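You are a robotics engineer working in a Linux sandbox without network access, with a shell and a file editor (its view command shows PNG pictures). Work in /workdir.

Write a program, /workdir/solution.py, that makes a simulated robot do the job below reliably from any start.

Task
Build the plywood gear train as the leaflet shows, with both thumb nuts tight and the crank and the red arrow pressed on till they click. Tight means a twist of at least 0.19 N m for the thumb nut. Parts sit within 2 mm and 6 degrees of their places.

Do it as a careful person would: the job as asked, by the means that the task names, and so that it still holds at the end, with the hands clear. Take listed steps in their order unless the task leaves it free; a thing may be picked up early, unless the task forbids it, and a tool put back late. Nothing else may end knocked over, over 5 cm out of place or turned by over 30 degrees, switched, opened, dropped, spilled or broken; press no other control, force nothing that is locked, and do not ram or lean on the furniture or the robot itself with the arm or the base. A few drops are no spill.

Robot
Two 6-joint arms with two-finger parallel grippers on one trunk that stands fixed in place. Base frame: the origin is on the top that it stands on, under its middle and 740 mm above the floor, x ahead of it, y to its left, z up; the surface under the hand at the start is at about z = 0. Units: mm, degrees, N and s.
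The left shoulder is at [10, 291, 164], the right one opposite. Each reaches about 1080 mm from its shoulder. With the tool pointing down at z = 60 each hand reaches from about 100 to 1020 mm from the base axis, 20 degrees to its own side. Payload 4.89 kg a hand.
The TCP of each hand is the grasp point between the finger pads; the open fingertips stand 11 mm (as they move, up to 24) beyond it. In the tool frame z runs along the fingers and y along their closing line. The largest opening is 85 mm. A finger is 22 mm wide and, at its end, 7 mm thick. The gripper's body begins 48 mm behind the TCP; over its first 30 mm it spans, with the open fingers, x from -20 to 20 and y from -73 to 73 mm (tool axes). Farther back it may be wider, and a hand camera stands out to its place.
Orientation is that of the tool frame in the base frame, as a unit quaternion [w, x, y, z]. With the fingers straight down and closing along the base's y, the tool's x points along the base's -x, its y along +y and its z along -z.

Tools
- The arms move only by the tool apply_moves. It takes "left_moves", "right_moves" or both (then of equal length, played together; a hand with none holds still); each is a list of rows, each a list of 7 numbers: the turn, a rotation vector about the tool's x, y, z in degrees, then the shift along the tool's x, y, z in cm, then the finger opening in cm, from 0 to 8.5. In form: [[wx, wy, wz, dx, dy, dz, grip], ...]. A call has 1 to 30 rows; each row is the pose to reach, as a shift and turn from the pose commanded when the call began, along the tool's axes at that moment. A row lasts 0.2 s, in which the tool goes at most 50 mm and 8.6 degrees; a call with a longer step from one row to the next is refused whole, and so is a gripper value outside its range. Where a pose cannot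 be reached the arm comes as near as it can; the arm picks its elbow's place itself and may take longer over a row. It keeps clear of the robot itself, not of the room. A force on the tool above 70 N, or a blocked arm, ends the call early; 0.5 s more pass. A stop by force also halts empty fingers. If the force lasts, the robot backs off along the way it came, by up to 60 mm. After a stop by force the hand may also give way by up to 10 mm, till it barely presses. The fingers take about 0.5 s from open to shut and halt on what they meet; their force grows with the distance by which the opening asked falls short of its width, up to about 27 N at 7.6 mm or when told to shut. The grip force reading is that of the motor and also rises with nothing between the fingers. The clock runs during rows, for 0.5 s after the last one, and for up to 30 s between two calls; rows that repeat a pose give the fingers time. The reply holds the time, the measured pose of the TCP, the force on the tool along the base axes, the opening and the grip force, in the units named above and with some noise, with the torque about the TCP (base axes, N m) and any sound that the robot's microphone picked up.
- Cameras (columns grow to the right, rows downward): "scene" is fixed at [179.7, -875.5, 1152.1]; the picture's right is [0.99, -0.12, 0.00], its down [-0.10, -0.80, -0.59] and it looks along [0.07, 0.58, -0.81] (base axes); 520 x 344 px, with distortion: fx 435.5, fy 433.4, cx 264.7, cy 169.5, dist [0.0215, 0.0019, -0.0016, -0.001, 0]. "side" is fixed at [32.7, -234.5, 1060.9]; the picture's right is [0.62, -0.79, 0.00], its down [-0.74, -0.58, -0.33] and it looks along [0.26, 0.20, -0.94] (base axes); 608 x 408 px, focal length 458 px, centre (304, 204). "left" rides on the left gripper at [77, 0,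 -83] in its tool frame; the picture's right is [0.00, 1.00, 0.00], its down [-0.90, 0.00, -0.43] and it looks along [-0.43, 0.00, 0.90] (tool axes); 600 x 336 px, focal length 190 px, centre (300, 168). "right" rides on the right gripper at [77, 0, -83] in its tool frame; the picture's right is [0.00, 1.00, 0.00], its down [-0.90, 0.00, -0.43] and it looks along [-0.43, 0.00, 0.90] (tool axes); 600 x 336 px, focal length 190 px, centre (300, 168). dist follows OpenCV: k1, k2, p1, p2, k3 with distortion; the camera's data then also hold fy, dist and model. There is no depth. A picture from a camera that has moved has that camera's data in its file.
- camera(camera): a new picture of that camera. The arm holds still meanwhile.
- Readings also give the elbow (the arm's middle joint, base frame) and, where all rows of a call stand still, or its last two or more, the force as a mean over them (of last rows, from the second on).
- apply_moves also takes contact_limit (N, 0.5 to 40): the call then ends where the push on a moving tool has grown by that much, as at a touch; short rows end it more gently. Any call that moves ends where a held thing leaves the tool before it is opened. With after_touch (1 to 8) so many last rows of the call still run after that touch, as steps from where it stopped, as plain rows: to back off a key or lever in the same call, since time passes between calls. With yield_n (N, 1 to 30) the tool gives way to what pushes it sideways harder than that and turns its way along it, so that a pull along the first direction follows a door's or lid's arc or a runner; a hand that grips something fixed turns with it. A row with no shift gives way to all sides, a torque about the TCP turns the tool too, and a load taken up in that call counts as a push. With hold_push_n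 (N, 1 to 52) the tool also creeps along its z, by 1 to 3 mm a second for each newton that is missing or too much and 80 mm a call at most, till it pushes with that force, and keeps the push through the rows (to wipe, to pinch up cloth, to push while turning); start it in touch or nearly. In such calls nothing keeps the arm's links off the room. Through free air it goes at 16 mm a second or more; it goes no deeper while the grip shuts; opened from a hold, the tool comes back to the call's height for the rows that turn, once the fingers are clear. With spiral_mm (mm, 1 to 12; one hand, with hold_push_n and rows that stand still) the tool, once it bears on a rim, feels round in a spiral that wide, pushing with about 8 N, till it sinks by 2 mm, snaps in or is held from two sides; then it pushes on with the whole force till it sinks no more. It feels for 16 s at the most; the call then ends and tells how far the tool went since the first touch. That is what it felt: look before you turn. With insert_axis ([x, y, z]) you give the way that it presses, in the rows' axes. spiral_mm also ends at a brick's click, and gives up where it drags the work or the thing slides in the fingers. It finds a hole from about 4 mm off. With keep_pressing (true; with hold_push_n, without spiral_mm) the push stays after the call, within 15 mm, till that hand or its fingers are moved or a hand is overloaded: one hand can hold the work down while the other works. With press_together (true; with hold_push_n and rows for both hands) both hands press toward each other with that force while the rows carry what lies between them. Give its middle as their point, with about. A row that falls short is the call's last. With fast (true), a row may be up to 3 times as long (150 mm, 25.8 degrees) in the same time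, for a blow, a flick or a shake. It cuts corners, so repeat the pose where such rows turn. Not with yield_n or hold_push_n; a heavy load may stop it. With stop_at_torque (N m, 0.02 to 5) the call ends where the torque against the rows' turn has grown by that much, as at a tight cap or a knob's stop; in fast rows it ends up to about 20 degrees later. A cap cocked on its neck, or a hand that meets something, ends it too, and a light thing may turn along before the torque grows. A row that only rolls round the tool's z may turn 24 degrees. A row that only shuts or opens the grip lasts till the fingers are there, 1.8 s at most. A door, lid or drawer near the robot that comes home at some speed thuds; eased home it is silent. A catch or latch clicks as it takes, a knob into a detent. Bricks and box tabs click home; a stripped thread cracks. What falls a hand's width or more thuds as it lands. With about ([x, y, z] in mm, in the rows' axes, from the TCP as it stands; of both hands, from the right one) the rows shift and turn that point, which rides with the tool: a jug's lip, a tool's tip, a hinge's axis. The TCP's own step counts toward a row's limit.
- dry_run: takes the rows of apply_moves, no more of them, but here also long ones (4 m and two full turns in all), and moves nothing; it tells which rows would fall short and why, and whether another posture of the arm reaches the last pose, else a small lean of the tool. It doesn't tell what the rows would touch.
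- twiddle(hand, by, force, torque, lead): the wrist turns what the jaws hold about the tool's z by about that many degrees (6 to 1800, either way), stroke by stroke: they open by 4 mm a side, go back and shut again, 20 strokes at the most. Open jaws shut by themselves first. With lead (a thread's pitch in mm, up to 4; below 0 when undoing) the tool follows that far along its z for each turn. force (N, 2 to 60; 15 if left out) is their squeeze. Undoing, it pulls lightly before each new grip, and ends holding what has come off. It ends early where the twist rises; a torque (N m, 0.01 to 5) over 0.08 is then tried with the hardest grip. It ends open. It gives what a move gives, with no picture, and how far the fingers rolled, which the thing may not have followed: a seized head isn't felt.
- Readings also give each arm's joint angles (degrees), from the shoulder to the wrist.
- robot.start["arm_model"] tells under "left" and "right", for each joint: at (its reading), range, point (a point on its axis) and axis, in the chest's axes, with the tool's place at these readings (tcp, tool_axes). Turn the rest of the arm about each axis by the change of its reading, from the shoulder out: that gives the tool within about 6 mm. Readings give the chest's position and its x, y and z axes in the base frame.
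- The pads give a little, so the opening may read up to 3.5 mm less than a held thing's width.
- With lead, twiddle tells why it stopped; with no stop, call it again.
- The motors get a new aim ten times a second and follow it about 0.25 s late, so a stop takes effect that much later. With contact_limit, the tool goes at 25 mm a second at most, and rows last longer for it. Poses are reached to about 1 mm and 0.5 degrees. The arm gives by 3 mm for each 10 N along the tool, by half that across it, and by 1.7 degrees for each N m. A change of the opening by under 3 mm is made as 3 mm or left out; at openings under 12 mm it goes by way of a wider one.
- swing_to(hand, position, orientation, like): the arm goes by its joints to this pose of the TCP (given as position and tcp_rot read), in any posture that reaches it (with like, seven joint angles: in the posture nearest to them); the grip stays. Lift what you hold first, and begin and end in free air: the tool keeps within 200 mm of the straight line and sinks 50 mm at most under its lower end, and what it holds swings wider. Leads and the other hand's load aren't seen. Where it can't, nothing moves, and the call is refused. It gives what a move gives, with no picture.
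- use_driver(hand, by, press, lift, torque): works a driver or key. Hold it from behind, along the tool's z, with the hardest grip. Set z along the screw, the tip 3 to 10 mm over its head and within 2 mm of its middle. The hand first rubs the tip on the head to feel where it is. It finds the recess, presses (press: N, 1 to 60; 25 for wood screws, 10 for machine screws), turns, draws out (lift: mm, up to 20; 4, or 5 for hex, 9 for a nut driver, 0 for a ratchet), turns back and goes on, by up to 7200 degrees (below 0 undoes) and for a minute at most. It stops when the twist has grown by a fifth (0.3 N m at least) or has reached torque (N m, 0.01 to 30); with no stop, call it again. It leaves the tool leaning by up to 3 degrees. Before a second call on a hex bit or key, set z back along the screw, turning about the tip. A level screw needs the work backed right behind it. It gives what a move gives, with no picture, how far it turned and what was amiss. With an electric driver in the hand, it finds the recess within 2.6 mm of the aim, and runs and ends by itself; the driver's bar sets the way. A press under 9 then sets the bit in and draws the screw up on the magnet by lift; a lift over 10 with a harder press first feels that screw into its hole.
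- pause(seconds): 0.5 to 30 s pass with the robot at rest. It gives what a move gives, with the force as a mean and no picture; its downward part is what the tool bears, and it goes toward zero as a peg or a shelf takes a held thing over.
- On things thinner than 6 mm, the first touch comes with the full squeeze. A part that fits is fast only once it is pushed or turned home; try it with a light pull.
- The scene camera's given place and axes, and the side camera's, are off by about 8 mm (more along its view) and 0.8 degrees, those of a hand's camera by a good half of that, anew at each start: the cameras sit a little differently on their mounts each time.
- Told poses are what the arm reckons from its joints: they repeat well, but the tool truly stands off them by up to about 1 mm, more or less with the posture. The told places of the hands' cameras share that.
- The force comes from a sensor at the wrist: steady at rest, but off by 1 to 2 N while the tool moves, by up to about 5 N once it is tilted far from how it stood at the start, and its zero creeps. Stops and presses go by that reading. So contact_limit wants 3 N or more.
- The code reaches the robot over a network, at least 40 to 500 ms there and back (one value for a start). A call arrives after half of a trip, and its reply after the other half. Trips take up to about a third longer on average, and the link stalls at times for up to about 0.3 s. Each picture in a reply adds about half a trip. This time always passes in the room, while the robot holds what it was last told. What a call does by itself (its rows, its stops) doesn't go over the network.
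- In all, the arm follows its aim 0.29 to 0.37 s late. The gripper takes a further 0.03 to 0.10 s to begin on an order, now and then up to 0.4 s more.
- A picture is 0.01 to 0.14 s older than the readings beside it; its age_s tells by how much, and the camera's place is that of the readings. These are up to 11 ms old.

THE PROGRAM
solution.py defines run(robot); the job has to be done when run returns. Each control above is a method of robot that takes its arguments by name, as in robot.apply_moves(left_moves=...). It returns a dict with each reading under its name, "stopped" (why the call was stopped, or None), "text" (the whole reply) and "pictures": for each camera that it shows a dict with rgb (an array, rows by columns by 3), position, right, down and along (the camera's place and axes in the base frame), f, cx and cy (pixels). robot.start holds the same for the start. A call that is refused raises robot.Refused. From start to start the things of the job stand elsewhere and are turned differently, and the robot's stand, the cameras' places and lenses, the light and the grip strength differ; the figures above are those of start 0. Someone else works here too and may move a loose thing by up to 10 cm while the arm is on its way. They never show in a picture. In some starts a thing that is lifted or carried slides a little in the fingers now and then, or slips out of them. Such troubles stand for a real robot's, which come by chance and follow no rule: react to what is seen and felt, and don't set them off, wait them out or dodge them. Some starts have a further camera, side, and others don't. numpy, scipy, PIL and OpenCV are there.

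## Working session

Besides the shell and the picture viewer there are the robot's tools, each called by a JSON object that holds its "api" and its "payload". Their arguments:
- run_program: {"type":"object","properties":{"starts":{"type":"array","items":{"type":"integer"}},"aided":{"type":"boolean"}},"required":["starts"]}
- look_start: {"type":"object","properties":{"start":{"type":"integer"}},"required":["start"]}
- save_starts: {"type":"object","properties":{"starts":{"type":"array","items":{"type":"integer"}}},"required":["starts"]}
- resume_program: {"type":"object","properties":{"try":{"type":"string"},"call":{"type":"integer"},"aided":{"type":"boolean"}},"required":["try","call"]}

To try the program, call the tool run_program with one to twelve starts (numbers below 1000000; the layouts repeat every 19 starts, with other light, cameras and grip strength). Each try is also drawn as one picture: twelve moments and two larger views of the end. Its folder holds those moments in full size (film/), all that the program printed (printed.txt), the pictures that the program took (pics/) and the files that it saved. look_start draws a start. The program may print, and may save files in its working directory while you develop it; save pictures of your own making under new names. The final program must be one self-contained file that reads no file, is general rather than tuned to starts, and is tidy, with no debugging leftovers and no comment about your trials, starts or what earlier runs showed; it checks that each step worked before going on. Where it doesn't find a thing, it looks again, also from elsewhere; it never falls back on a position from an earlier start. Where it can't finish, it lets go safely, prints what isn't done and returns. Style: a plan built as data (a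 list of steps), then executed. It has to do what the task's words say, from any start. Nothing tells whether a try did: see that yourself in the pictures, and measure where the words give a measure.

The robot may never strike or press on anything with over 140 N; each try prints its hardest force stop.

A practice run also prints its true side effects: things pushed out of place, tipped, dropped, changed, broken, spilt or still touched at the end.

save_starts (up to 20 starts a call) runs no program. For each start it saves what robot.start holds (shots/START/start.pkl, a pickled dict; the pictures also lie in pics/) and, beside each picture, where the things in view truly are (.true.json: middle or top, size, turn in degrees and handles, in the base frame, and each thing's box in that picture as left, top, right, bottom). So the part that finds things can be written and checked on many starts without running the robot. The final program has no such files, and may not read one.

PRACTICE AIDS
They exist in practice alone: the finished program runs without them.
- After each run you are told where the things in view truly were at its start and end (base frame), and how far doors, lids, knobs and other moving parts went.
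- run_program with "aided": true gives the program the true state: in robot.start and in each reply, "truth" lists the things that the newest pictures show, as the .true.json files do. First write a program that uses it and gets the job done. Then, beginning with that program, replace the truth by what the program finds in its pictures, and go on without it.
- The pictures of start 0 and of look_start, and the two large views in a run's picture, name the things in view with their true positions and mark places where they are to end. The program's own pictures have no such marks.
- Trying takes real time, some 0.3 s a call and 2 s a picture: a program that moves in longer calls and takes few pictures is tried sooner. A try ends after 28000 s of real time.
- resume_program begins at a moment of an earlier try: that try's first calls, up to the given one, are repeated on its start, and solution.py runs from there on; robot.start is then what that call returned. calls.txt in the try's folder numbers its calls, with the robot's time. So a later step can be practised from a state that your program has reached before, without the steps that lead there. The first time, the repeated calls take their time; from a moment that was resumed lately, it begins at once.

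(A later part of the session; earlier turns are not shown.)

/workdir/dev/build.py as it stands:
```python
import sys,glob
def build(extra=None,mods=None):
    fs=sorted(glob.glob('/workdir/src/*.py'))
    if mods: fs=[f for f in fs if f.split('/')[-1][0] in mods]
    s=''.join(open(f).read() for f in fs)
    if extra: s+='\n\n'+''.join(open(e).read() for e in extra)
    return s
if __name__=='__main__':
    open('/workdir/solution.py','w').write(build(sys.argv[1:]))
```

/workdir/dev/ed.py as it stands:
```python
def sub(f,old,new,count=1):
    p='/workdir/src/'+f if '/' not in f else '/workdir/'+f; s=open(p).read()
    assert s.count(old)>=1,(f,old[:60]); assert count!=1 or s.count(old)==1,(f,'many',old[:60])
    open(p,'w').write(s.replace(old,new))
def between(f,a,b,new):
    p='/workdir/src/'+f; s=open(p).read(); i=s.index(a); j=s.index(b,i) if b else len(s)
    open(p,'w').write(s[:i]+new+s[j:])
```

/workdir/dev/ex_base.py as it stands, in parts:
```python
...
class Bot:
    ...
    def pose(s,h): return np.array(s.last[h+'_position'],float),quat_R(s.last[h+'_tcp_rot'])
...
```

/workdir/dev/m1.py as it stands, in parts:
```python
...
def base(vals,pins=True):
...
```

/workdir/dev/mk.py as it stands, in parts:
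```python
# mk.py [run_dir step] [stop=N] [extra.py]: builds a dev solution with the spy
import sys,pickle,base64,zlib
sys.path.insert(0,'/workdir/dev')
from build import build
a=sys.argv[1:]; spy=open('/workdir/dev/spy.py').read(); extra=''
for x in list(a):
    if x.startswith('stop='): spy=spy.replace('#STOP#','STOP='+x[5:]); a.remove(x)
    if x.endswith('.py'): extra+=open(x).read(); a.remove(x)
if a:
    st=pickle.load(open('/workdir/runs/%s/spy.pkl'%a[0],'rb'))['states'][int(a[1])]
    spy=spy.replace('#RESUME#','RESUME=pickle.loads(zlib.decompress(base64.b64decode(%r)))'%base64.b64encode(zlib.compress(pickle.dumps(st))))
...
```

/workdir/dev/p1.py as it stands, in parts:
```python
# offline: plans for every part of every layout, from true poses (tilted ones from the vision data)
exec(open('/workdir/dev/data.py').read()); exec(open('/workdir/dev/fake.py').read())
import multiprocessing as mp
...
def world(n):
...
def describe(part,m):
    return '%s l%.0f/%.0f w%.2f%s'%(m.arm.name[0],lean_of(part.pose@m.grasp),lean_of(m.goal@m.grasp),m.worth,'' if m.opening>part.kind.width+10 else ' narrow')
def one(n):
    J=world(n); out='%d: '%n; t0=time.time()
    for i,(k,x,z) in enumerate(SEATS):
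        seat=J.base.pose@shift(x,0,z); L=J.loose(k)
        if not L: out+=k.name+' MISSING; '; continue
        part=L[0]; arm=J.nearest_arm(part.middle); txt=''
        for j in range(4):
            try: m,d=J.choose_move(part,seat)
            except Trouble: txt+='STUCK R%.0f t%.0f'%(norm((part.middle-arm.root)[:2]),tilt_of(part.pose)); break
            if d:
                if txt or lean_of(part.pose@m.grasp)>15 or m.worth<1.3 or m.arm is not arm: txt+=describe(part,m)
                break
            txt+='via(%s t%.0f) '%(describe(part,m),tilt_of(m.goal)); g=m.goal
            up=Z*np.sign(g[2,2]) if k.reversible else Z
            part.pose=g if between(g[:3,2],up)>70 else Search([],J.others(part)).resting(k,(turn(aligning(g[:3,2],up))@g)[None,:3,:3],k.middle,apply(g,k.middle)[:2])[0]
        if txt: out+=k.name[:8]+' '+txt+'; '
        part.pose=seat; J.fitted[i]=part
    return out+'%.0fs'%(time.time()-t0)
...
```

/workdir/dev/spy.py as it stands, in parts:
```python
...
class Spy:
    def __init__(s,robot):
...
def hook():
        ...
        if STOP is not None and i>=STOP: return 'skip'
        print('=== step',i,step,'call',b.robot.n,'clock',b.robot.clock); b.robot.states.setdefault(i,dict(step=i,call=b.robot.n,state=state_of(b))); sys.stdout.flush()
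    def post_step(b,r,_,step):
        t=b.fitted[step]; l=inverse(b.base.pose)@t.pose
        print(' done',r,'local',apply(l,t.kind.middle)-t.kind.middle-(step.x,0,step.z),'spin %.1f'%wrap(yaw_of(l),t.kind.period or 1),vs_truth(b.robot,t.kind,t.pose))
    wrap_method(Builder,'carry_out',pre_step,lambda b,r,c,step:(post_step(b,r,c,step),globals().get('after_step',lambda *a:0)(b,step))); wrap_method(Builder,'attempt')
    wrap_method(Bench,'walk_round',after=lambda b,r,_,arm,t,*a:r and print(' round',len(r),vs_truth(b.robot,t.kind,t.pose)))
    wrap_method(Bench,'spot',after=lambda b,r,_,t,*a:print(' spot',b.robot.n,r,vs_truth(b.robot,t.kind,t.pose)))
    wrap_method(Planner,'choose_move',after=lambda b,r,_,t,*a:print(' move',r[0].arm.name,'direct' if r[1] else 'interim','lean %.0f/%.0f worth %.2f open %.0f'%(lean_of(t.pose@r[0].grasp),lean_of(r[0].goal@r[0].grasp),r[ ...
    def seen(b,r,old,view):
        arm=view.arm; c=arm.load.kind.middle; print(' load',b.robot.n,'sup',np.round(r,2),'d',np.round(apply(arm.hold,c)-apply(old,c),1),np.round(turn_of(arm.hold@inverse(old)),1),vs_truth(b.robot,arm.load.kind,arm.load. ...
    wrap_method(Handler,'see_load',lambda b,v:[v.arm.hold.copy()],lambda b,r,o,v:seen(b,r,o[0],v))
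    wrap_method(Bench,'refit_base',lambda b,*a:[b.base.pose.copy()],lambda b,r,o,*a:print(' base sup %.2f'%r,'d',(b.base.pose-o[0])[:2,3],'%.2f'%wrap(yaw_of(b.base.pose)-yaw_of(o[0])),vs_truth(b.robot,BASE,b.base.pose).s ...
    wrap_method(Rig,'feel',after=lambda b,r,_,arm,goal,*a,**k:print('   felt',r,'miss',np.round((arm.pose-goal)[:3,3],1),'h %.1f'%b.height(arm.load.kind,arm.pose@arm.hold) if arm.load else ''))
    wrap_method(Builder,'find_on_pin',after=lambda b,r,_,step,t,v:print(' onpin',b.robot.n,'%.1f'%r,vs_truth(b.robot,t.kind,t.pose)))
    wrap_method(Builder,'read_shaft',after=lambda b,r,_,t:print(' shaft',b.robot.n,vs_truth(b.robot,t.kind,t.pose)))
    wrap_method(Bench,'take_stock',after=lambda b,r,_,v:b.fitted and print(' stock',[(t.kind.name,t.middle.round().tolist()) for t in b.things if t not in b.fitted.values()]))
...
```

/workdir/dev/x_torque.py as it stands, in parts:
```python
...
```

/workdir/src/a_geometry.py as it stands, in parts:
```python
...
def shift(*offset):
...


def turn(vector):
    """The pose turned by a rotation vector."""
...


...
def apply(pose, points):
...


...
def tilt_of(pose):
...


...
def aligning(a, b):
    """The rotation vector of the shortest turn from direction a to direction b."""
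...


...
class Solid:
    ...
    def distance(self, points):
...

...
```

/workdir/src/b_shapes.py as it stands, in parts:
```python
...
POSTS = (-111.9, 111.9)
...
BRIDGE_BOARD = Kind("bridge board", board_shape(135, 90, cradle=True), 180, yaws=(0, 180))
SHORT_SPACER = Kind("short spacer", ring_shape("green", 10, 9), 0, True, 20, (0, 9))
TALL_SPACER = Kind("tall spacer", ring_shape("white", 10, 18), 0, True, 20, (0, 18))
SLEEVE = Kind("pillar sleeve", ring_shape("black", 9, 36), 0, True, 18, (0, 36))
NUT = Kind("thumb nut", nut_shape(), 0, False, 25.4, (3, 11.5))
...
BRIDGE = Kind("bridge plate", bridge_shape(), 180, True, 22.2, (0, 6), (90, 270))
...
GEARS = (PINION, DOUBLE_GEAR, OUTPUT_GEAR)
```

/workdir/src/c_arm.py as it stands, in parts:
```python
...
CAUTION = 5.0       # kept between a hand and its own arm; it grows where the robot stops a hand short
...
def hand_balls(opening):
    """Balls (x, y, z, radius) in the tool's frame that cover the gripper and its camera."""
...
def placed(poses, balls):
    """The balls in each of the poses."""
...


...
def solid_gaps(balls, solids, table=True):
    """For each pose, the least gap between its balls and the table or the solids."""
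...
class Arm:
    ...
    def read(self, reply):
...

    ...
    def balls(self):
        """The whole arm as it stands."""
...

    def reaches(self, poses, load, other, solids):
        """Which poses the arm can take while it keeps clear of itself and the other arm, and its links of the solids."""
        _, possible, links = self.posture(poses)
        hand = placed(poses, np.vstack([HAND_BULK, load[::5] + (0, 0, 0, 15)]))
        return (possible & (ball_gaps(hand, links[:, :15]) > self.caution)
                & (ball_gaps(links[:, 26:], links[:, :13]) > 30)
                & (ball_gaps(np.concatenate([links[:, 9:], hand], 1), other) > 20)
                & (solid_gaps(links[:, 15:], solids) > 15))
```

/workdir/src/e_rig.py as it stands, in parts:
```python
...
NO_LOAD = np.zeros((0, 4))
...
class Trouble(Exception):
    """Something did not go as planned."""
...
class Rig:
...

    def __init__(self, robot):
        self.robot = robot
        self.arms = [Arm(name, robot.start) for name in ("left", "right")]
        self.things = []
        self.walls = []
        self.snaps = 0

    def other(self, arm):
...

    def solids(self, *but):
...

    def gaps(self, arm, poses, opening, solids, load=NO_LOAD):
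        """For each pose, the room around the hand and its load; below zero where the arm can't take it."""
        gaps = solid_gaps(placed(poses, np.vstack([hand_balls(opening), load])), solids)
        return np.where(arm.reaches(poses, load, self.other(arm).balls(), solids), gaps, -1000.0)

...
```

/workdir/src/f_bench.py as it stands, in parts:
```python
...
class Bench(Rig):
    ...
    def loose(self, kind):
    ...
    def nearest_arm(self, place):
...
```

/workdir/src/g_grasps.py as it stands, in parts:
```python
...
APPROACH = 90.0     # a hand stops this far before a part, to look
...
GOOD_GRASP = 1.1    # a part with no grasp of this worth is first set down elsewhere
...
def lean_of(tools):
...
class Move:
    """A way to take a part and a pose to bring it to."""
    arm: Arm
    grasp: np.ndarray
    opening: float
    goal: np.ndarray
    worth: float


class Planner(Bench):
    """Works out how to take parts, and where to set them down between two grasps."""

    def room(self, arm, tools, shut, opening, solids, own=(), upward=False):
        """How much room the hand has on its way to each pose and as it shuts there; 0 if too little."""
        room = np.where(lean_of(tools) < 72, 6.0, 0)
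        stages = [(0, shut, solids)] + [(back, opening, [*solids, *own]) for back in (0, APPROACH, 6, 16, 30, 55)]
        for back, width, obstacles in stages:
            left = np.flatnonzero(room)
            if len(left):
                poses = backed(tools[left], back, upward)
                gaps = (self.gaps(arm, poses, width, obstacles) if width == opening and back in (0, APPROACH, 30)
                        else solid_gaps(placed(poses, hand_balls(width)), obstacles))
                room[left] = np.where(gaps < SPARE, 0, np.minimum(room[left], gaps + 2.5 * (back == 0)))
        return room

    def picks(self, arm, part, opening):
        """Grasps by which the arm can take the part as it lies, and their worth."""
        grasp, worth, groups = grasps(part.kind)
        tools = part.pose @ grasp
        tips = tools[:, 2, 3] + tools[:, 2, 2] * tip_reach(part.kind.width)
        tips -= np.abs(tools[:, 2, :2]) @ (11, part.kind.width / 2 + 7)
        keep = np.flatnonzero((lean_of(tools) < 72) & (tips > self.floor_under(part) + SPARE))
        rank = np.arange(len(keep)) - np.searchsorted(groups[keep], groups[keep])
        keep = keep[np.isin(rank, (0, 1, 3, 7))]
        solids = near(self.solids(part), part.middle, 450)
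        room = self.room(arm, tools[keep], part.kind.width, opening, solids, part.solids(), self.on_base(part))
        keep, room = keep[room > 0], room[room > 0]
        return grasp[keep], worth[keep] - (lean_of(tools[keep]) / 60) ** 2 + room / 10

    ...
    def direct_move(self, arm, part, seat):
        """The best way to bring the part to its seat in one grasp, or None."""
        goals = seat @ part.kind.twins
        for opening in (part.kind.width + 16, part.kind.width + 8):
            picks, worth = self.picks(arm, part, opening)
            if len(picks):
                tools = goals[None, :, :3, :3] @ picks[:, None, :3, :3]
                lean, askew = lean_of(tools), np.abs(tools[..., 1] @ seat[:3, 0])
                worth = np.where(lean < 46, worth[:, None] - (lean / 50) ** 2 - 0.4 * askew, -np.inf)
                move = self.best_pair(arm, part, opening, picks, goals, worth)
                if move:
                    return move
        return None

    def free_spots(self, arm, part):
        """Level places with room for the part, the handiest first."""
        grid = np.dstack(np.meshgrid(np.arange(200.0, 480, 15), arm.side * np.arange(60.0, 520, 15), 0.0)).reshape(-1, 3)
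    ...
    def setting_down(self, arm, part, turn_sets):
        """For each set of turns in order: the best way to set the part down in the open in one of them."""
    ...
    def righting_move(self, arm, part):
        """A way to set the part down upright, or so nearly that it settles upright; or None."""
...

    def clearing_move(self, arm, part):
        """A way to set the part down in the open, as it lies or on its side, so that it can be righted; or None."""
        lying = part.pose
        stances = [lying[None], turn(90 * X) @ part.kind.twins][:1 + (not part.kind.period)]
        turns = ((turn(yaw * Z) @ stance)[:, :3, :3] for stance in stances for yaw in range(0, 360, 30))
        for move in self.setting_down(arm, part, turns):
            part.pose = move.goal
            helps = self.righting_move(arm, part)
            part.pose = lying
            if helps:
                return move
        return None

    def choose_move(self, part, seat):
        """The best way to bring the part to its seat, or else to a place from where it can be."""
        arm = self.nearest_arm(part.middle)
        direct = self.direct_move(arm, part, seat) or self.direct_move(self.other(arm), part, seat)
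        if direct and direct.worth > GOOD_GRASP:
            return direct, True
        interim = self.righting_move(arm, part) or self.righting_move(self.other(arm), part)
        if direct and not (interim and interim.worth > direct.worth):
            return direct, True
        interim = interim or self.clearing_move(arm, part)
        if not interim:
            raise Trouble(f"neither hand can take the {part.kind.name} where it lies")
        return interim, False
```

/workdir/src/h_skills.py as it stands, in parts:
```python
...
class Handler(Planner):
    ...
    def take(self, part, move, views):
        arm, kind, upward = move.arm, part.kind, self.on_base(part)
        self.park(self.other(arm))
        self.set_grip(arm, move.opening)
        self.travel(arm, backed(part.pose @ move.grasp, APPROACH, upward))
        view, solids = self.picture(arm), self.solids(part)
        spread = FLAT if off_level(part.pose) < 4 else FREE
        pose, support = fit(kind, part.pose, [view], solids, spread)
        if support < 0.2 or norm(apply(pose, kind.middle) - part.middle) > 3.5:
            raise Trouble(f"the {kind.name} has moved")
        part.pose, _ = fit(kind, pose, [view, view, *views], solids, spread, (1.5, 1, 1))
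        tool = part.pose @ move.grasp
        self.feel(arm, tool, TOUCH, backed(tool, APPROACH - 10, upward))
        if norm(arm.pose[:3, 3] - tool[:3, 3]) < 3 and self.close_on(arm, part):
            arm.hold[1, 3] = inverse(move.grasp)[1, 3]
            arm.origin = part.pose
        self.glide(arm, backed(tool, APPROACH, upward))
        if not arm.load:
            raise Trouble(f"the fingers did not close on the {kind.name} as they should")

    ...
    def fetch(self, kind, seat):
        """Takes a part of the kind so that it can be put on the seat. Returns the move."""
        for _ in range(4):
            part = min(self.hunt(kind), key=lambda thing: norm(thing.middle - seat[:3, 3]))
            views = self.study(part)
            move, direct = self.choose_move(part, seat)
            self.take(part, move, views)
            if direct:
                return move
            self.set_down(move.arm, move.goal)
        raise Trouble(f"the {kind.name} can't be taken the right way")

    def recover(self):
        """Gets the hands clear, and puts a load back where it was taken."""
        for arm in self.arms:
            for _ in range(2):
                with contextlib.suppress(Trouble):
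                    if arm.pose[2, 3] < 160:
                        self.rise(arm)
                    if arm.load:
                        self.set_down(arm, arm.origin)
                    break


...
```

```bash
cd /workdir && export OMP_NUM_THREADS=1 OPENBLAS_NUM_THREADS=1 && cat > /tmp/e1.py <<'EOF'
import sys; sys.path.insert(0,'/workdir/dev')
from ed import *
sub('c_arm.py','''    def reaches(self, poses, load, other, solids):
        """Which poses the arm can take while it keeps clear of itself and the other arm, and its links of the solids."""
''','''    def reaches(self, poses, load, other, solids, daring):
        """Which poses the arm can take, clear of itself and the other arm, and with its links clear of the solids."""
''')
sub('c_arm.py','> self.caution)','> self.caution - daring)')
sub('e_rig.py','''    def gaps(self, arm, poses, opening, solids, load=NO_LOAD):''','''    def gaps(self, arm, poses, opening, solids, load=NO_LOAD, daring=0):''')
sub('e_rig.py','self.other(arm).balls(), solids), gaps','self.other(arm).balls(), solids, daring), gaps')
sub('g_grasps.py','''    def room(self, arm''','''    def __init__(self, robot):
        super().__init__(robot)
        self.daring = 0         # how much nearer than usual a hand may come to its own arm
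        self.failed = []        # tool poses in which a grasp did not work

    def room(self, arm''')
sub('g_grasps.py','''                gaps = (self.gaps(arm, poses, width, obstacles) if width == opening and back in (0, APPROACH, 30)
                        else solid_gaps(placed(poses, hand_balls(width)), obstacles))
''','''                if width == opening and back in (0, APPROACH, 30):
                    gaps = self.gaps(arm, poses, width, obstacles, daring=self.daring * (back < APPROACH))
                else:
                    gaps = solid_gaps(placed(poses, hand_balls(width)), obstacles)
''')
sub('g_grasps.py','''        keep = keep[np.isin(rank, (0, 1, 3, 7))]
''','''        keep = keep[np.isin(rank, (0, 1, 3, 7))]
        for tool in self.failed:
            keep = keep[np.abs(tools[keep] - tool).max(1) @ (1, 1, 1, 0.01) > 0.35]
''')
between('g_grasps.py','    def choose_move(',None,'''    def best_move(self, part, seat):
        """The best way to bring the part to its seat, or else to a place from where it can be; or None."""
        arm = self.nearest_arm(part.middle)
        direct = self.direct_move(arm, part, seat) or self.direct_move(self.other(arm), part, seat)
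        if direct and direct.worth > GOOD_GRASP:
            return direct
        interim = self.righting_move(arm, part) or self.righting_move(self.other(arm), part)
        if direct and not (interim and interim.worth > direct.worth):
            return direct
        return interim or self.clearing_move(arm, part)

    def choose_move(self, part, seat):
        """The best move. Only where there is none may the hand go closer to its own arm."""
        for daring in (0, 3, 6, 9, 12):
            self.daring = daring
            move = self.best_move(part, seat)
            if move:
                return move
        raise Trouble(f"neither hand can take the {part.kind.name} where it lies")
''')
sub('g_grasps.py','''    worth: float

''','''    worth: float
    direct: bool = False    # whether the goal is the part's seat

''')
sub('g_grasps.py','''                if move:
                    return move
        return None

    def free_spots''','''                if move:
                    move.direct = True
                    return move
        return None

    def free_spots''')
between('g_grasps.py','    def clearing_move(','    def best_move(','''    def clearing_move(self, arm, part):
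        """A way to set the part down in the open, as it lies or on its side, so that it can be righted;
        else any way to set it down in the open; or None."""
        lying, first = part.pose, None
        stances = [lying[None], turn(90 * X) @ part.kind.twins][:1 + (not part.kind.period)]
        turns = ((turn(yaw * Z) @ stance)[:, :3, :3] for stance in stances for yaw in range(0, 360, 30))
        for move in self.setting_down(arm, part, turns):
            part.pose, first = move.goal, first or move
            helps = self.righting_move(arm, part)
            part.pose = lying
            if helps:
                return move
        return first

''')
sub('h_skills.py','''        for _ in range(4):
            part = min''','''        for _ in range(5):
            part = min''')
sub('h_skills.py','''            move, direct = self.choose_move(part, seat)
            self.take(part, move, views)
            if direct:''','''            move = self.choose_move(part, seat)
            self.take(part, move, views)
            if move.direct:''')
sub('h_skills.py','''            arm.origin = part.pose
        self.glide''','''            arm.origin = part.pose
        else:
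            self.failed.append(tool)
        self.glide''')
sub('h_skills.py','''        for arm in self.arms:
            arm.caution = CAUTION
''','''        self.failed = []
        for arm in self.arms:
            arm.caution = CAUTION
''')
sub('dev/p1.py','m,d=J.choose_move(part,seat)','m=J.choose_move(part,seat); d=m.direct')
sub('dev/p1.py',"'' if m.opening>part.kind.width+10 else ' narrow')","'' if m.opening>part.kind.width+10 else ' narrow')")
sub('dev/spy.py',"""print(' move',r[0].arm.name,'direct' if r[1] else 'interim','lean %.0f/%.0f worth %.2f open %.0f'%(lean_of(t.pose@r[0].grasp),lean_of(r[0].goal@r[0].grasp),r[0].worth,r[0].opening),'goal',r[0].goal[:3,3],'tilt %.0f'%tilt_of(r[0].goal))""","""print(' move',r.arm.name,'direct' if r.direct else 'interim','lean %.0f/%.0f worth %.2f open %.0f daring %d'%(lean_of(t.pose@r.grasp),lean_of(r.goal@r.grasp),r.worth,r.opening,b.daring),'goal',r.goal[:3,3],'tilt %.0f'%tilt_of(r.goal))""")
EOF
python /tmp/e1.py && time python dev/p1.py | cut -c1-420
```

```text
pillar sleeve 123384; output gear 37200; drive pinion 100992; short spacer 41424; tall spacer 41424; arrow 17288; bridge plate 1916; double gear 2230; thumb nut 41424; crank 13924; 
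0: output g l l20/20 w1.60; thumb nu r l20/20 w1.42; thumb nu via(r l60/30 w0.26 t90) via(r l30/46 w1.16 t15) r l0/0 w1.98; arrow via(r l60/60 w-0.65 t60) r l0/0 w1.47; 21s
1: short sp l l20/20 w1.17; double g l l36/30 w1.16; output g l l22/0 w2.10; arrow via(r l20/20 w1.33 t0) r l0/0 w1.47; 3s
2: short spacer MISSING; drive pi l l20/20 w2.06; arrow r l30/30 w0.31 narrow; 2s
3: output g l l21/10 w1.82; thumb nu r l20/20 w1.42; 3s
4: arrow r l10/10 w1.26; 2s
5: drive pi via(l l21/65 w0.90 t15) l l0/0 w2.33; pillar s l l0/0 w2.29; arrow r l10/10 w1.23; 4s
6: drive pi via(l l26/66 w0.42 narrow t15) l l0/0 w2.33; output g l l21/0 w2.14; thumb nu via(r l20/20 w1.15 t0) r l0/0 w1.98; thumb nu r l20/20 w1.42; 3s
7: short sp l l30/30 w0.81; drive pi l l20/20 w1.59; output g via(l l46/30 w1.19 t0) l l0/0 w2.31; pillar s r l20/20 w2.02; thumb nu r l20/20 w1.42; crank via(r l20/20 w1.33 t0) r l0/0 w1.44; arrow via(r l40/40 w0.25 t0) r l0/0 w1.47; 3s
8: short sp l l30/30 w0.81; double g l l20/20 w1.48; thumb nu via(r l20/10 w2.07 t30) r l0/0 w1.98; arrow r l10/10 w1.26; 9s
9: output g l l32/20 w1.68; thumb nu r l20/20 w1.42; thumb nu via(r l50/40 w0.07 t90) via(r l40/35 w1.35 t15) r l0/0 w1.98; 17s
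10: short sp l l30/30 w0.81; double g l l20/20 w1.71; 3s
11: tall spa l l20/20 w1.48; double g l l19/0 w2.14; output g l l19/10 w2.07; arrow via(r l20/20 w1.33 t0) r l0/0 w1.47; 2s
12: double g l l27/20 w1.62; thumb nu via(r l31/61 w0.12 t30) r l0/0 w1.98; crank r l10/10 w1.24; 3s
13: thumb nu via(r l60/30 w0.26 t90) via(r l40/36 w1.20 t15) r l0/0 w1.98; 14s
14: output g l l30/30 w1.72; thumb nu via(r l60/30 w0.26 t90) via(r l40/36 w1.20 t15) r l0/0 w1.98; arrow r l20/20 w1.67; 25s
15: drive pi via(l l51/50 w0.51 t0) l l0/0 w2.33; double g l l20/20 w1.48; thumb nu STUCK R298 t45; arrow r l10/10 w1.15; 6s
16: tall spa via(l l10/10 w1.92 t0) l l0/0 w1.98; double g via(l l30/30 w1.37 t0) l l0/0 w2.24; 5s
17: short spacer MISSING; double g l l23/10 w1.61; thumb nu via(r l50/40 w-0.08 t90) via(r l20/65 w0.54 t45) r l0/0 w1.98; arrow via(r l30/30 w0.92 t0) r l0/0 w1.47; 15s
18: thumb nu r l20/20 w1.42; thumb nu r l30/30 w1.13; 3s
real	1m26.190s
user	2m18.488s
sys	0m2.140s
```

```bash
cd /workdir && export OMP_NUM_THREADS=1 OPENBLAS_NUM_THREADS=1 && cat > /tmp/d4.py <<'EOF'
import sys; sys.argv=sys.argv[:1]
exec(open('/workdir/dev/p1.py').read().split("if __name__")[0])
J=world(15); part=[p for p in J.loose(NUT) if tilt_of(p.pose)>20][0]
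for t in list(J.things):
    if t.kind in (*GEARS,BRIDGE,SLEEVE,SHORT_SPACER,TALL_SPACER): J.things.remove(t)
print(part.pose.round(2),part.middle, J.loose(BRIDGE_BOARD)[0].pose.round(2))
for z in ([-.707,0,.707],[.707,0,-.707]):
    part.pose=turn(aligning(Z,z)); part.pose[:3,3]+=np.array([215,-165,11.3])-part.middle
    print('board gap',J.loose(BRIDGE_BOARD)[0].solids()[0].distance(apply(part.pose,NUT.hull)).min(),apply(part.pose,NUT.hull)[:,2].min())
    for a in J.arms:
        for op in (16,8):
            g,w=J.picks(a,part,NUT.width+op); T=part.pose@g; print(a.name,op,len(g),sorted(set(lean_of(T).round().tolist())))
    try: m=J.choose_move(part,J.base.pose@shift(POSTS[1],0,62)); print(describe(part,m),m.direct,tilt_of(m.goal))
    except Trouble as e: print(e)
EOF
python /tmp/d4.py
```

```text
[[  -0.57    0.58   -0.58  218.48]
 [  -0.82   -0.41    0.41 -167.43]
 [   0.      0.71    0.71    7.14]
 [   0.      0.      0.      1.  ]] [ 215.         -165.           11.38441918] [[-3.00e-02  1.00e+00  0.00e+00  3.15e+02]
 [-1.00e+00 -3.00e-02 -0.00e+00 -1.60e+02]
 [-0.00e+00  0.00e+00  1.00e+00  0.00e+00]
 [ 0.00e+00  0.00e+00  0.00e+00  1.00e+00]]
board gap 0.43646161129882444 -0.08441917710913582
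left 16 7 [28.0, 35.0, 37.0, 47.0]
left 8 15 [19.0, 23.0, 28.0, 35.0, 37.0, 47.0]
right 16 24 [5.0, 12.0, 19.0, 28.0, 35.0, 37.0, 43.0, 47.0]
right 8 40 [5.0, 12.0, 19.0, 23.0, 28.0, 29.0, 35.0, 37.0, 43.0, 47.0]
r l5/40 w1.11 False 0.00011459665254114654
board gap -1.0825718286642712 -1.852186130094669
left 16 2 [28.0]
left 8 6 [19.0, 28.0, 37.0]
right 16 11 [5.0, 15.0, 19.0, 28.0, 37.0]
right 8 15 [5.0, 15.0, 19.0, 28.0, 37.0]
r l5/5 w1.80 False 134.99999999957987
```

```bash
cd /workdir && python dev/mk.py dev/x_torque.py && python -c "import ast;ast.parse(open('solution.py').read())" && (nohup sh -c 'while true; do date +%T; free -m | sed -n 2p; ps -eo rss,pcpu,cmd --sort=-rss | head -4 | cut -c1-100; sleep 60; done' > /tmp/mem.log 2>&1 &)
```

```text
(no output)
```

{"api": "run_program", "payload": {"starts": [57,64,66,70,72,74,62,63], "aided": true}}

```text
start 57: the program ran to its end; ended at 1002 s after 492 calls; force stops 0; side effects: none; picture: runs/017_start57/film.png
truly, at the start (base frame, mm): gear train base middle [287.0, -39.0, 37.0], turned 170.0 degrees; drive pinion middle [475.0, 195.0, 34.0], turned 13.0 degrees; double gear middle [360.0, 255.0, 24.0], turned -25.0 degrees; double gear middle [391.0, 140.0, 24.0], turned 80.0 degrees; output gear middle [177.0, 340.0, 25.0], turned -135.0 degrees; short spacer middle [320.0, 415.0, 5.0], turned 49.0 degrees; tall spacer middle [295.0, 263.0, 25.0], turned -92.0 degrees; pillar sleeve middle [192.0, -252.0, 18.0], turned -161.0 degrees; pillar sleeve middle [319.0, -353.0, 34.0], turned 39.0 degrees; bridge plate middle [409.0, -360.0, 28.0], turned -83.0 degrees; thumb nut middle [204.0, -346.0, 6.0], turned -175.0 degrees; thumb nut middle [240.0, -482.0, 6.0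], turned 131.0 degrees; crank middle [325.0, -403.0, 27.0], turned 46.0 degrees; arrow middle [248.0, -205.0, 6.0], turned 107.0 degrees; gear train leaflet middle [576.0, -71.0, 133.0], turned -88.0 degrees; bridge parts board middle [347.0, -367.0, 13.0], turned -83.0 degrees
truly, at the end (base frame, mm): gear train base middle [287.0, -39.0, 37.0], turned 170.0 degrees; drive pinion middle [475.0, 195.0, 34.0], turned 13.0 degrees; double gear middle [360.0, 255.0, 24.0], turned -25.0 degrees; double gear middle [391.0, 140.0, 24.0], turned 80.0 degrees; output gear middle [177.0, 340.0, 25.0], turned -135.0 degrees; tall spacer middle [295.0, 263.0, 25.0], turned -92.0 degrees; pillar sleeve middle [192.0, -252.0, 18.0], turned -161.0 degrees; pillar sleeve middle [319.0, -353.0, 34.0], turned 39.0 degrees; bridge plate middle [409.0, -360.0, 28.0], turned -83.0 degrees; thumb nut middle [204.0, -346.0, 6.0], turned -175.0 degrees; thumb nut middle [240.0, -482.0, 6.0], turned 131.0 degrees; crank middle [325.0, -403.0, 27.0], turned 46.0 degrees; arrow middle [248.0, -205.0, 6.0], turned 107.0 degrees; bridge parts board middle [347.0, -367.0, 13.0], turned -83.0 degrees; gear parts board middle [340.0, 239.0, 8.0], turned -92.0 degrees
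['step 0 t'] ['#90 the short spacer slipped out of the fingers', '#105 the short spacer is no longer where it was', '#182 no short spacer is to be seen', '#259 no short spacer is to be seen', '#336 no short spacer is to be seen', '#413 no short spacer is to be seen', '#490 no short spacer is to be seen'] ['Stopped, because the short spacer on the third axle went wro', 'END clock 1002.1 cpu 264 MB 276']

start 64: the program ran to its end; ended at 1039 s after 498 calls; force stops 0; side effects: none; picture: runs/017_start64/film.png
truly, at the start (base frame, mm): gear train base middle [292.0, 3.0, 37.0], turned -84.0 degrees; drive pinion middle [187.0, 475.0, 34.0], turned -76.0 degrees; double gear middle [305.0, 341.0, 24.0], turned 14.0 degrees; double gear middle [172.0, -63.0, 8.0], turned 125.0 degrees; output gear middle [160.0, 363.0, 35.0], turned 28.0 degrees; short spacer middle [129.0, 297.0, 5.0], turned -76.0 degrees; tall spacer middle [243.0, 339.0, 25.0], turned 49.0 degrees; pillar sleeve middle [149.0, -298.0, 18.0], turned -29.0 degrees; pillar sleeve middle [288.0, -276.0, 34.0], turned 45.0 degrees; bridge plate middle [332.0, -305.0, 28.0], turned -90.0 degrees; thumb nut middle [391.0, -186.0, 6.0], turned 52.0 degrees; thumb nut middle [239.0, -430.0, 22.0], turned -173.0 degrees; crank middle [234.0, -320.0, 27.0], turned 179.0 degrees; arrow middle [149.0, -348.0, 6.0], turned -161.0 degrees; gear train leaflet middle [561.0, -44.0, 133.0], turned -90.0 degrees
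truly, at the end (base frame, mm): gear train base middle [292.0, 3.0, 37.0], turned -84.0 degrees; drive pinion middle [187.0, 475.0, 34.0], turned -76.0 degrees; double gear middle [305.0, 341.0, 24.0], turned 14.0 degrees; double gear middle [172.0, -63.0, 8.0], turned 125.0 degrees; output gear middle [160.0, 363.0, 35.0], turned 28.0 degrees; short spacer middle [294.0, -18.0, 27.0], turned -104.0 degrees; tall spacer middle [243.0, 339.0, 25.0], turned 49.0 degrees; pillar sleeve middle [149.0, -298.0, 18.0], turned -29.0 degrees; pillar sleeve middle [288.0, -276.0, 34.0], turned 45.0 degrees; bridge plate middle [332.0, -305.0, 28.0], turned -90.0 degrees; thumb nut middle [391.0, -186.0, 6.0], turned 52.0 degrees; thumb nut middle [239.0, -430.0, 22.0], turned -173.0 degrees; crank middle [234.0, -320.0, 27.0], turned 179.0 degrees; gear parts board middle [270.0, 290.0, 8.0], turned -90.0 degrees; bridge parts board middle [270.0, -305.0, 13.0], turned -90.0 degrees
['step 0 t'] ['#97 the short spacer is not on its pin', '#111 the short spacer is no longer where it was', '#188 no short spacer is to be seen', '#265 no short spacer is to be seen', '#342 no short spacer is to be seen', '#419 no short spacer is to be seen', '#496 no short spacer is to be seen'] ['Stopped, because the short spacer on the third axle went wro', 'END clock 1039.3 cpu 294 MB 280']

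start 66: the program ran to its end; ended at 1383 s after 538 calls; force stops 0; side effects: none; picture: runs/017_start66/film.png
truly, at the start (base frame, mm): gear train base middle [314.0, 50.0, 37.0], turned 76.0 degrees; drive pinion middle [277.0, 507.0, 34.0], turned -142.0 degrees; double gear middle [364.0, 350.0, 24.0], turned -77.0 degrees; double gear middle [174.0, 185.0, 8.0], turned -52.0 degrees; output gear middle [197.0, 415.0, 33.0], turned -161.0 degrees; short spacer middle [394.0, 280.0, 21.0], turned 55.0 degrees; tall spacer middle [300.0, 371.0, 25.0], turned 155.0 degrees; pillar sleeve middle [442.0, -191.0, 18.0], turned -38.0 degrees; pillar sleeve middle [322.0, -203.0, 34.0], turned -90.0 degrees; bridge plate middle [382.0, -255.0, 28.0], turned -90.0 degrees; thumb nut middle [261.0, -424.0, 6.0], turned 79.0 degrees; thumb nut middle [198.0, -206.0, 6.0], turned 91.0 degrees; crank middle [290.0, -291.0, 27.0], turned -60.0 degrees; arrow middle [172.0, -90.0, 6.0], turned 88.0 degrees; gear train leaflet middle [608.0, 17.0, 133.0], turned -90.0 degrees; gear parts board middle [320.0, 340.0, 8.0], turned -90.0 degrees
truly, at the end (base frame, mm): gear train base middle [313.0, 49.0, 37.0], turned 76.0 degrees; drive pinion middle [298.0, -13.0, 56.0], turned 76.0 degrees; double gear middle [318.0, 70.0, 39.0], turned -104.0 degrees; double gear middle [308.0, 29.0, 30.0], turned -104.0 degrees; output gear middle [328.0, 111.0, 65.0], turned -102.0 degrees; tall spacer middle [328.0, 111.0, 31.0], turned 143.0 degrees; pillar sleeve middle [340.0, 158.0, 38.0], turned 54.0 degrees; pillar sleeve middle [286.0, -60.0, 38.0], turned -17.0 degrees; bridge plate middle [313.0, 49.0, 59.0], turned 76.0 degrees; thumb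 nut middle [340.0, 158.0, 68.0], turned 133.0 degrees; thumb nut middle [286.0, -59.0, 68.0], turned 31.0 degrees; crank middle [309.0, -16.0, 91.0], turned 76.0 degrees; arrow middle [339.0, 109.0, 86.0], turned 78.0 degrees; gear parts board middle [320.0, 340.0, 8.0], turned -90.0 degrees; bridge parts board middle [320.0, -255.0, 13.0], turned -90.0 degrees
['step 12 '] ['#353 the thumb nut slipped out of the fingers'] ['The gear train is built.', 'END clock 1383.1 cpu 76 MB 346']

start 70: the program ran to its end; ended at 1462 s after 535 calls; force stops 0; side effects: none; picture: runs/017_start70/film.png
truly, at the start (base frame, mm): gear train base middle [320.0, 95.0, 37.0], turned -90.0 degrees; drive pinion middle [438.0, 544.0, 34.0], turned -117.0 degrees; double gear middle [364.0, 400.0, 24.0], turned -77.0 degrees; double gear middle [351.0, 558.0, 8.0], turned 98.0 degrees; output gear middle [210.0, 215.0, 25.0], turned -138.0 degrees; short spacer middle [397.0, 297.0, 21.0], turned 27.0 degrees; tall spacer middle [275.0, 387.0, 25.0], turned -88.0 degrees; pillar sleeve middle [250.0, -189.0, 34.0], turned 131.0 degrees; pillar sleeve middle [309.0, -146.0, 34.0], turned -87.0 degrees; bridge plate middle [372.0, -194.0, 28.0], turned -87.0 degrees; thumb nut middle [283.0, -390.0, 6.0], turned -24.0 degrees; thumb nut middle [183.0, -160.0, 6.0], turned -156.0 degrees; crank middle [282.0, -236.0, 27.0], turned -57.0 degrees; arrow middle [414.0, -10.0, 6.0], turned -80.0 degrees; gear train leaflet middle [581.0, 140.0, 133.0], turned -89.0 degrees; bridge parts board middle [310.0, -198.0, 13.0], turned -87.0 degrees
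truly, at the end (base frame, mm): gear train base middle [316.0, 94.0, 37.0], turned -91.0 degrees; drive pinion middle [318.0, 158.0, 56.0], turned 89.0 degrees; double gear middle [317.0, 115.0, 30.0], turned 89.0 degrees; double gear middle [316.0, 73.0, 39.0], turned -93.0 degrees; output gear middle [315.0, 30.0, 65.0], turned -88.0 degrees; short spacer middle [316.0, 72.0, 27.0], turned -176.0 degrees; tall spacer middle [315.0, 30.0, 31.0], turned 118.0 degrees; pillar sleeve middle [314.0, -18.0, 38.0], turned 171.0 degrees; pillar sleeve middle [319.0, 206.0, 38.0], turned 76.0 degrees; bridge plate middle [316.0, 94.0, 59.0], turned 89.0 degrees; thumb nut middle [314.0, -18.0, 68.0], turned -46.0 degrees; thumb nut middle [319.0, 206.0, 68.0], turned -162.0 degrees; crank middle [306.0, 158.0, 91.0], turned -91.0 degrees; arrow middle [304.0, 29.0, 86.0], turned -88.0 degrees; gear parts board middle [320.0, 390.0, 8.0], turned -90.0 degrees; bridge parts board middle [310.0, -198.0, 13.0], turned -87.0 degrees
['step 12 '] [] ['The gear train is built.', 'END clock 1462.1 cpu 77 MB 350']

start 72: the program ran to its end; ended at 2017 s after 980 calls; force stops 0; side effects: none; picture: runs/017_start72/film.png
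truly, at the start (base frame, mm): gear train base middle [311.0, 139.0, 37.0], turned -97.0 degrees; drive pinion middle [155.0, 544.0, 11.0], turned -88.0 degrees; double gear middle [364.0, 450.0, 24.0], turned -77.0 degrees; double gear middle [180.0, 290.0, 8.0], turned 85.0 degrees; output gear middle [305.0, 349.0, 41.0], turned 33.0 degrees; short spacer middle [357.0, 583.0, 5.0], turned -24.0 degrees; tall spacer middle [297.0, 467.0, 25.0], turned -124.0 degrees; pillar sleeve middle [452.0, -228.0, 18.0], turned -74.0 degrees; pillar sleeve middle [318.0, -108.0, 34.0], turned -92.0 degrees; bridge plate middle [377.0, -162.0, 28.0], turned -92.0 degrees; thumb nut middle [318.0, -67.0, 22.0], turned 167.0 degrees; thumb nut middle [215.0, -165.0, 11.0], turned 112.0 degrees; crank middle [318.0, -204.0, 27.0], turned -58.0 degrees; arrow middle [432.0, -100.0, 6.0], turned 46.0 degrees; gear train leaflet middle [603.0, 127.0, 133.0], turned -94.0 degrees; gear parts board middle [320.0, 440.0, 8.0], turned -90.0 degrees
truly, at the end (base frame, mm): gear train base middle [307.0, 139.0, 37.0], turned -96.0 degrees; drive pinion middle [314.0, 203.0, 56.0], turned 87.0 degrees; double gear middle [305.0, 118.0, 39.0], turned 90.0 degrees; double gear middle [309.0, 160.0, 30.0], turned 80.0 degrees; output gear middle [301.0, 75.0, 65.0], turned -102.0 degrees; pillar sleeve middle [295.0, 27.0, 38.0], turned 16.0 degrees; pillar sleeve middle [319.0, 250.0, 38.0], turned 120.0 degrees; bridge plate middle [307.0, 139.0, 59.0], turned -96.0 degrees; thumb nut middle [319.0, 250.0, 68.0], turned 142.0 degrees; thumb nut middle [295.0, 28.0, 68.0], turned 1.0 degrees; crank middle [301.0, 203.0, 92.0], turned -93.0 degrees; arrow middle [290.0, 78.0,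 86.0], turned -101.0 degrees; gear parts board middle [320.0, 440.0, 8.0], turned -90.0 degrees; bridge parts board middle [315.0, -160.0, 13.0], turned -92.0 degrees
['step 12 '] ['#124 the drive pinion has moved', '#371 the right hand has no room over the base', '#372 the right hand has no room over the base', '#405 the thumb nut has moved', '#523 the crank is not on its pin', '#550 the crank is no longer where it was', '#634 no crank is to be seen', '#720 no crank is to be seen', '#806 no crank is to be seen'] ['Stopped, because the crank pressed on the drive pinion went ', 'END clock 2017.2 cpu 134 MB 347']

start 74: the program ran to its end; ended at 1483 s after 565 calls; force stops 0; side effects: none; picture: runs/017_start74/film.png
truly, at the start (base frame, mm): gear train base middle [322.0, -9.0, 37.0], turned -99.0 degrees; drive pinion middle [465.0, 244.0, 34.0], turned 26.0 degrees; double gear middle [364.0, 300.0, 24.0], turned -77.0 degrees; double gear middle [201.0, 301.0, 15.0], turned -75.0 degrees; output gear middle [407.0, 176.0, 41.0], turned 2.0 degrees; short spacer middle [242.0, 458.0, 5.0], turned 131.0 degrees; tall spacer middle [274.0, 312.0, 25.0], turned -90.0 degrees; pillar sleeve middle [421.0, -155.0, 18.0], turned -84.0 degrees; pillar sleeve middle [324.0, -284.0, 34.0], turned -147.0 degrees; bridge plate middle [408.0, -311.0, 28.0], turned -82.0 degrees; thumb nut middle [339.0, -430.0, 22.0], turned 1.0 degrees; thumb nut middle [230.0, -343.0, 6.0], turned -37.0 degrees; crank middle [322.0, -360.0, 27.0], turned -52.0 degrees; arrow middle [193.0, -392.0, 6.0], turned 27.0 degrees; bridge parts board middle [347.0, -320.0, 13.0], turned -82.0 degrees; gear train leaflet middle [595.0, -20.0, 133.0], turned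 -96.0 degrees
truly, at the end (base frame, mm): gear train base middle [319.0, -10.0, 37.0], turned -99.0 degrees; drive pinion middle [329.0, 53.0, 56.0], turned 81.0 degrees; double gear middle [323.0, 11.0, 30.0], turned -99.0 degrees; double gear middle [316.0, -30.0, 39.0], turned -60.0 degrees; output gear middle [309.0, -73.0, 65.0], turned 81.0 degrees; short spacer middle [316.0, -31.0, 27.0], turned -158.0 degrees; tall spacer middle [309.0, -73.0, 31.0], turned -166.0 degrees; pillar sleeve middle [337.0, 101.0, 38.0], turned -29.0 degrees; pillar sleeve middle [302.0, -120.0, 38.0], turned 25.0 degrees; bridge plate middle [319.0, -10.0, 59.0], turned 81.0 degrees; thumb nut middle [302.0, -120.0, 68.0], turned 137.0 degrees; thumb nut middle [336.0, 101.0, 68.0], turned 70.0 degrees; crank middle [317.0, 55.0, 91.0], turned -99.0 degrees; arrow middle [298.0, -71.0, 86.0], turned -99.0 degrees; gear parts board middle [320.0, 290.0, 8.0], turned -90.0 degrees; bridge parts board middle [347.0, -320.0, 13.0], turned -82.0 degrees
['step 12 '] ['#79 there is no clear way for the left hand'] ['The gear train is built.', 'END clock 1483.1 cpu 79 MB 342']

start 62: the program ran to its end; ended at 2075 s after 901 calls; force stops 0; side effects: none; picture: runs/017_start62/film.png
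truly, at the start (base frame, mm): gear train base middle [274.0, 168.0, 37.0], turned 178.0 degrees; drive pinion middle [412.0, 645.0, 11.0], turned 2.0 degrees; double gear middle [370.0, 404.0, 24.0], turned 135.0 degrees; double gear middle [197.0, 46.0, 8.0], turned -176.0 degrees; output gear middle [219.0, 280.0, 25.0], turned 0.0 degrees; short spacer middle [481.0, 464.0, 5.0], turned -89.0 degrees; tall spacer middle [282.0, 415.0, 25.0], turned 93.0 degrees; pillar sleeve middle [195.0, -55.0, 18.0], turned 145.0 degrees; pillar sleeve middle [315.0, -141.0, 34.0], turned -168.0 degrees; bridge plate middle [390.0, -181.0, 28.0], turned -92.0 degrees; thumb nut middle [291.0, 17.0, 6.0], turned -115.0 degrees; thumb nut middle [395.0, 32.0, 6.0], turned 175.0 degrees; crank middle [297.0, -214.0, 27.0], turned -62.0 degrees; arrow middle [250.0, -122.0, 22.0], turned 27.0 degrees; gear train leaflet middle [598.0, 115.0, 133.0], turned -90.0 degrees; gear parts board middle [326.0, 453.0, 8.0], turned -89.0 degrees
truly, at the end (base frame, mm): gear train base middle [273.0, 167.0, 37.0], turned 178.0 degrees; drive pinion middle [336.0, 165.0, 56.0], turned -2.0 degrees; double gear middle [251.0, 168.0, 39.0], turned -1.0 degrees; double gear middle [294.0, 167.0, 30.0], turned -2.0 degrees; output gear middle [209.0, 170.0, 65.0], turned 175.0 degrees; short spacer middle [251.0, 168.0, 27.0], turned 79.0 degrees; tall spacer middle [209.0, 170.0, 31.0], turned -25.0 degrees; pillar sleeve middle [385.0, 163.0, 38.0], turned -116.0 degrees; pillar sleeve middle [365.0, -406.0, 18.0], turned -82.0 degrees; bridge plate middle [390.0, -181.0, 28.0], turned -92.0 degrees; thumb nut middle [291.0, 17.0, 6.0], turned -115.0 degrees; thumb nut middle [395.0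, 32.0, 6.0], turned 175.0 degrees; crank middle [297.0, -214.0, 27.0], turned -62.0 degrees; arrow middle [250.0, -122.0, 22.0], turned 27.0 degrees; gear parts board middle [326.0, 453.0, 8.0], turned -89.0 degrees; bridge parts board middle [328.0, -179.0, 13.0], turned -92.0 degrees
['step 7 t'] ['#115 the tall spacer meets nothing where its seat should be', '#141 the tall spacer meets nothing where its seat should be', '#333 the pillar sleeve has moved', '#351 the pillar sleeve has moved', "#456 the pillar sleeve can't be taken the right way", "#537 the pillar sleeve can't be taken the right way", "#619 the pillar sleeve can't be taken the right way", "#701 the pillar sleeve can't be taken the right way", '#728 there is no clear way for the right hand'] ['Stopped, because the pillar sleeve on the second post went w', 'END clock 2075.3 cpu 127 MB 346']

start 63: the program ran to its end; ended at 533 s after 292 calls; force stops 0; side effects: none; picture: runs/017_start63/film.png
truly, at the start (base frame, mm): gear train base middle [275.0, -51.0, 37.0], turned -81.0 degrees; drive pinion middle [361.0, 422.0, 11.0], turned 1.0 degrees; double gear middle [361.0, 249.0, 24.0], turned -79.0 degrees; double gear middle [465.0, 253.0, 8.0], turned 20.0 degrees; output gear middle [427.0, 149.0, 34.0], turned -84.0 degrees; short spacer middle [243.0, 356.0, 21.0], turned -72.0 degrees; tall spacer middle [296.0, 290.0, 25.0], turned -154.0 degrees; pillar sleeve middle [167.0, 62.0, 18.0], turned 119.0 degrees; pillar sleeve middle [297.0, -331.0, 34.0], turned -88.0 degrees; bridge plate middle [359.0, -380.0, 28.0], turned -88.0 degrees; thumb nut middle [250.0, -536.0, 6.0], turned -86.0 degrees; thumb nut middle [166.0, -253.0, 6.0], turned 64.0 degrees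; crank middle [294.0, -389.0, 27.0], turned -88.0 degrees; arrow middle [163.0, -157.0, 6.0], turned -155.0 degrees; gear train leaflet middle [618.0, -100.0, 133.0], turned -90.0 degrees; bridge parts board middle [297.0, -383.0, 13.0], turned -88.0 degrees
truly, at the end (base frame, mm): gear train base middle [275.0, -51.0, 37.0], turned -81.0 degrees; drive pinion middle [425.0, 405.0, 11.0], turned 1.0 degrees; double gear middle [361.0, 249.0, 24.0], turned -79.0 degrees; double gear middle [465.0, 253.0, 8.0], turned 20.0 degrees; output gear middle [427.0, 149.0, 34.0], turned -84.0 degrees; short spacer middle [279.0, -72.0, 27.0], turned 31.0 degrees; tall spacer middle [285.0, -114.0, 31.0], turned 54.0 degrees; pillar sleeve middle [167.0, 62.0, 18.0], turned 119.0 degrees; pillar sleeve middle [297.0, -331.0, 34.0], turned -88.0 degrees; bridge plate middle [359.0, -380.0, 28.0], turned -88.0 degrees; thumb nut middle [250.0, -536.0, 6.0], turned -86.0 degrees; thumb nut middle [166.0, -253.0, 6.0], turned 64.0 degrees; crank middle [294.0, -389.0, 27.0], turned -88.0 degrees; arrow middle [163.0, -157.0, 6.0], turned -155.0 degrees; bridge parts board middle [297.0, -383.0, 13.0], turned -88.0 degrees; gear parts board middle [316.0, 241.0, 8.0], turned -92.0 degrees
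['step 2 t'] ['#107 the fingers did not close on the tall spacer as they shou', '#176 the drive pinion has moved', '#195 the drive pinion has moved', '#214 the drive pinion has moved', '#233 the drive pinion has moved', '#252 the drive pinion has moved', '#271 the drive pinion has moved', '#290 the drive pinion has moved'] ['Stopped, because the drive pinion on the first axle went wro', 'END clock 532.6 cpu 56 MB 311']
```

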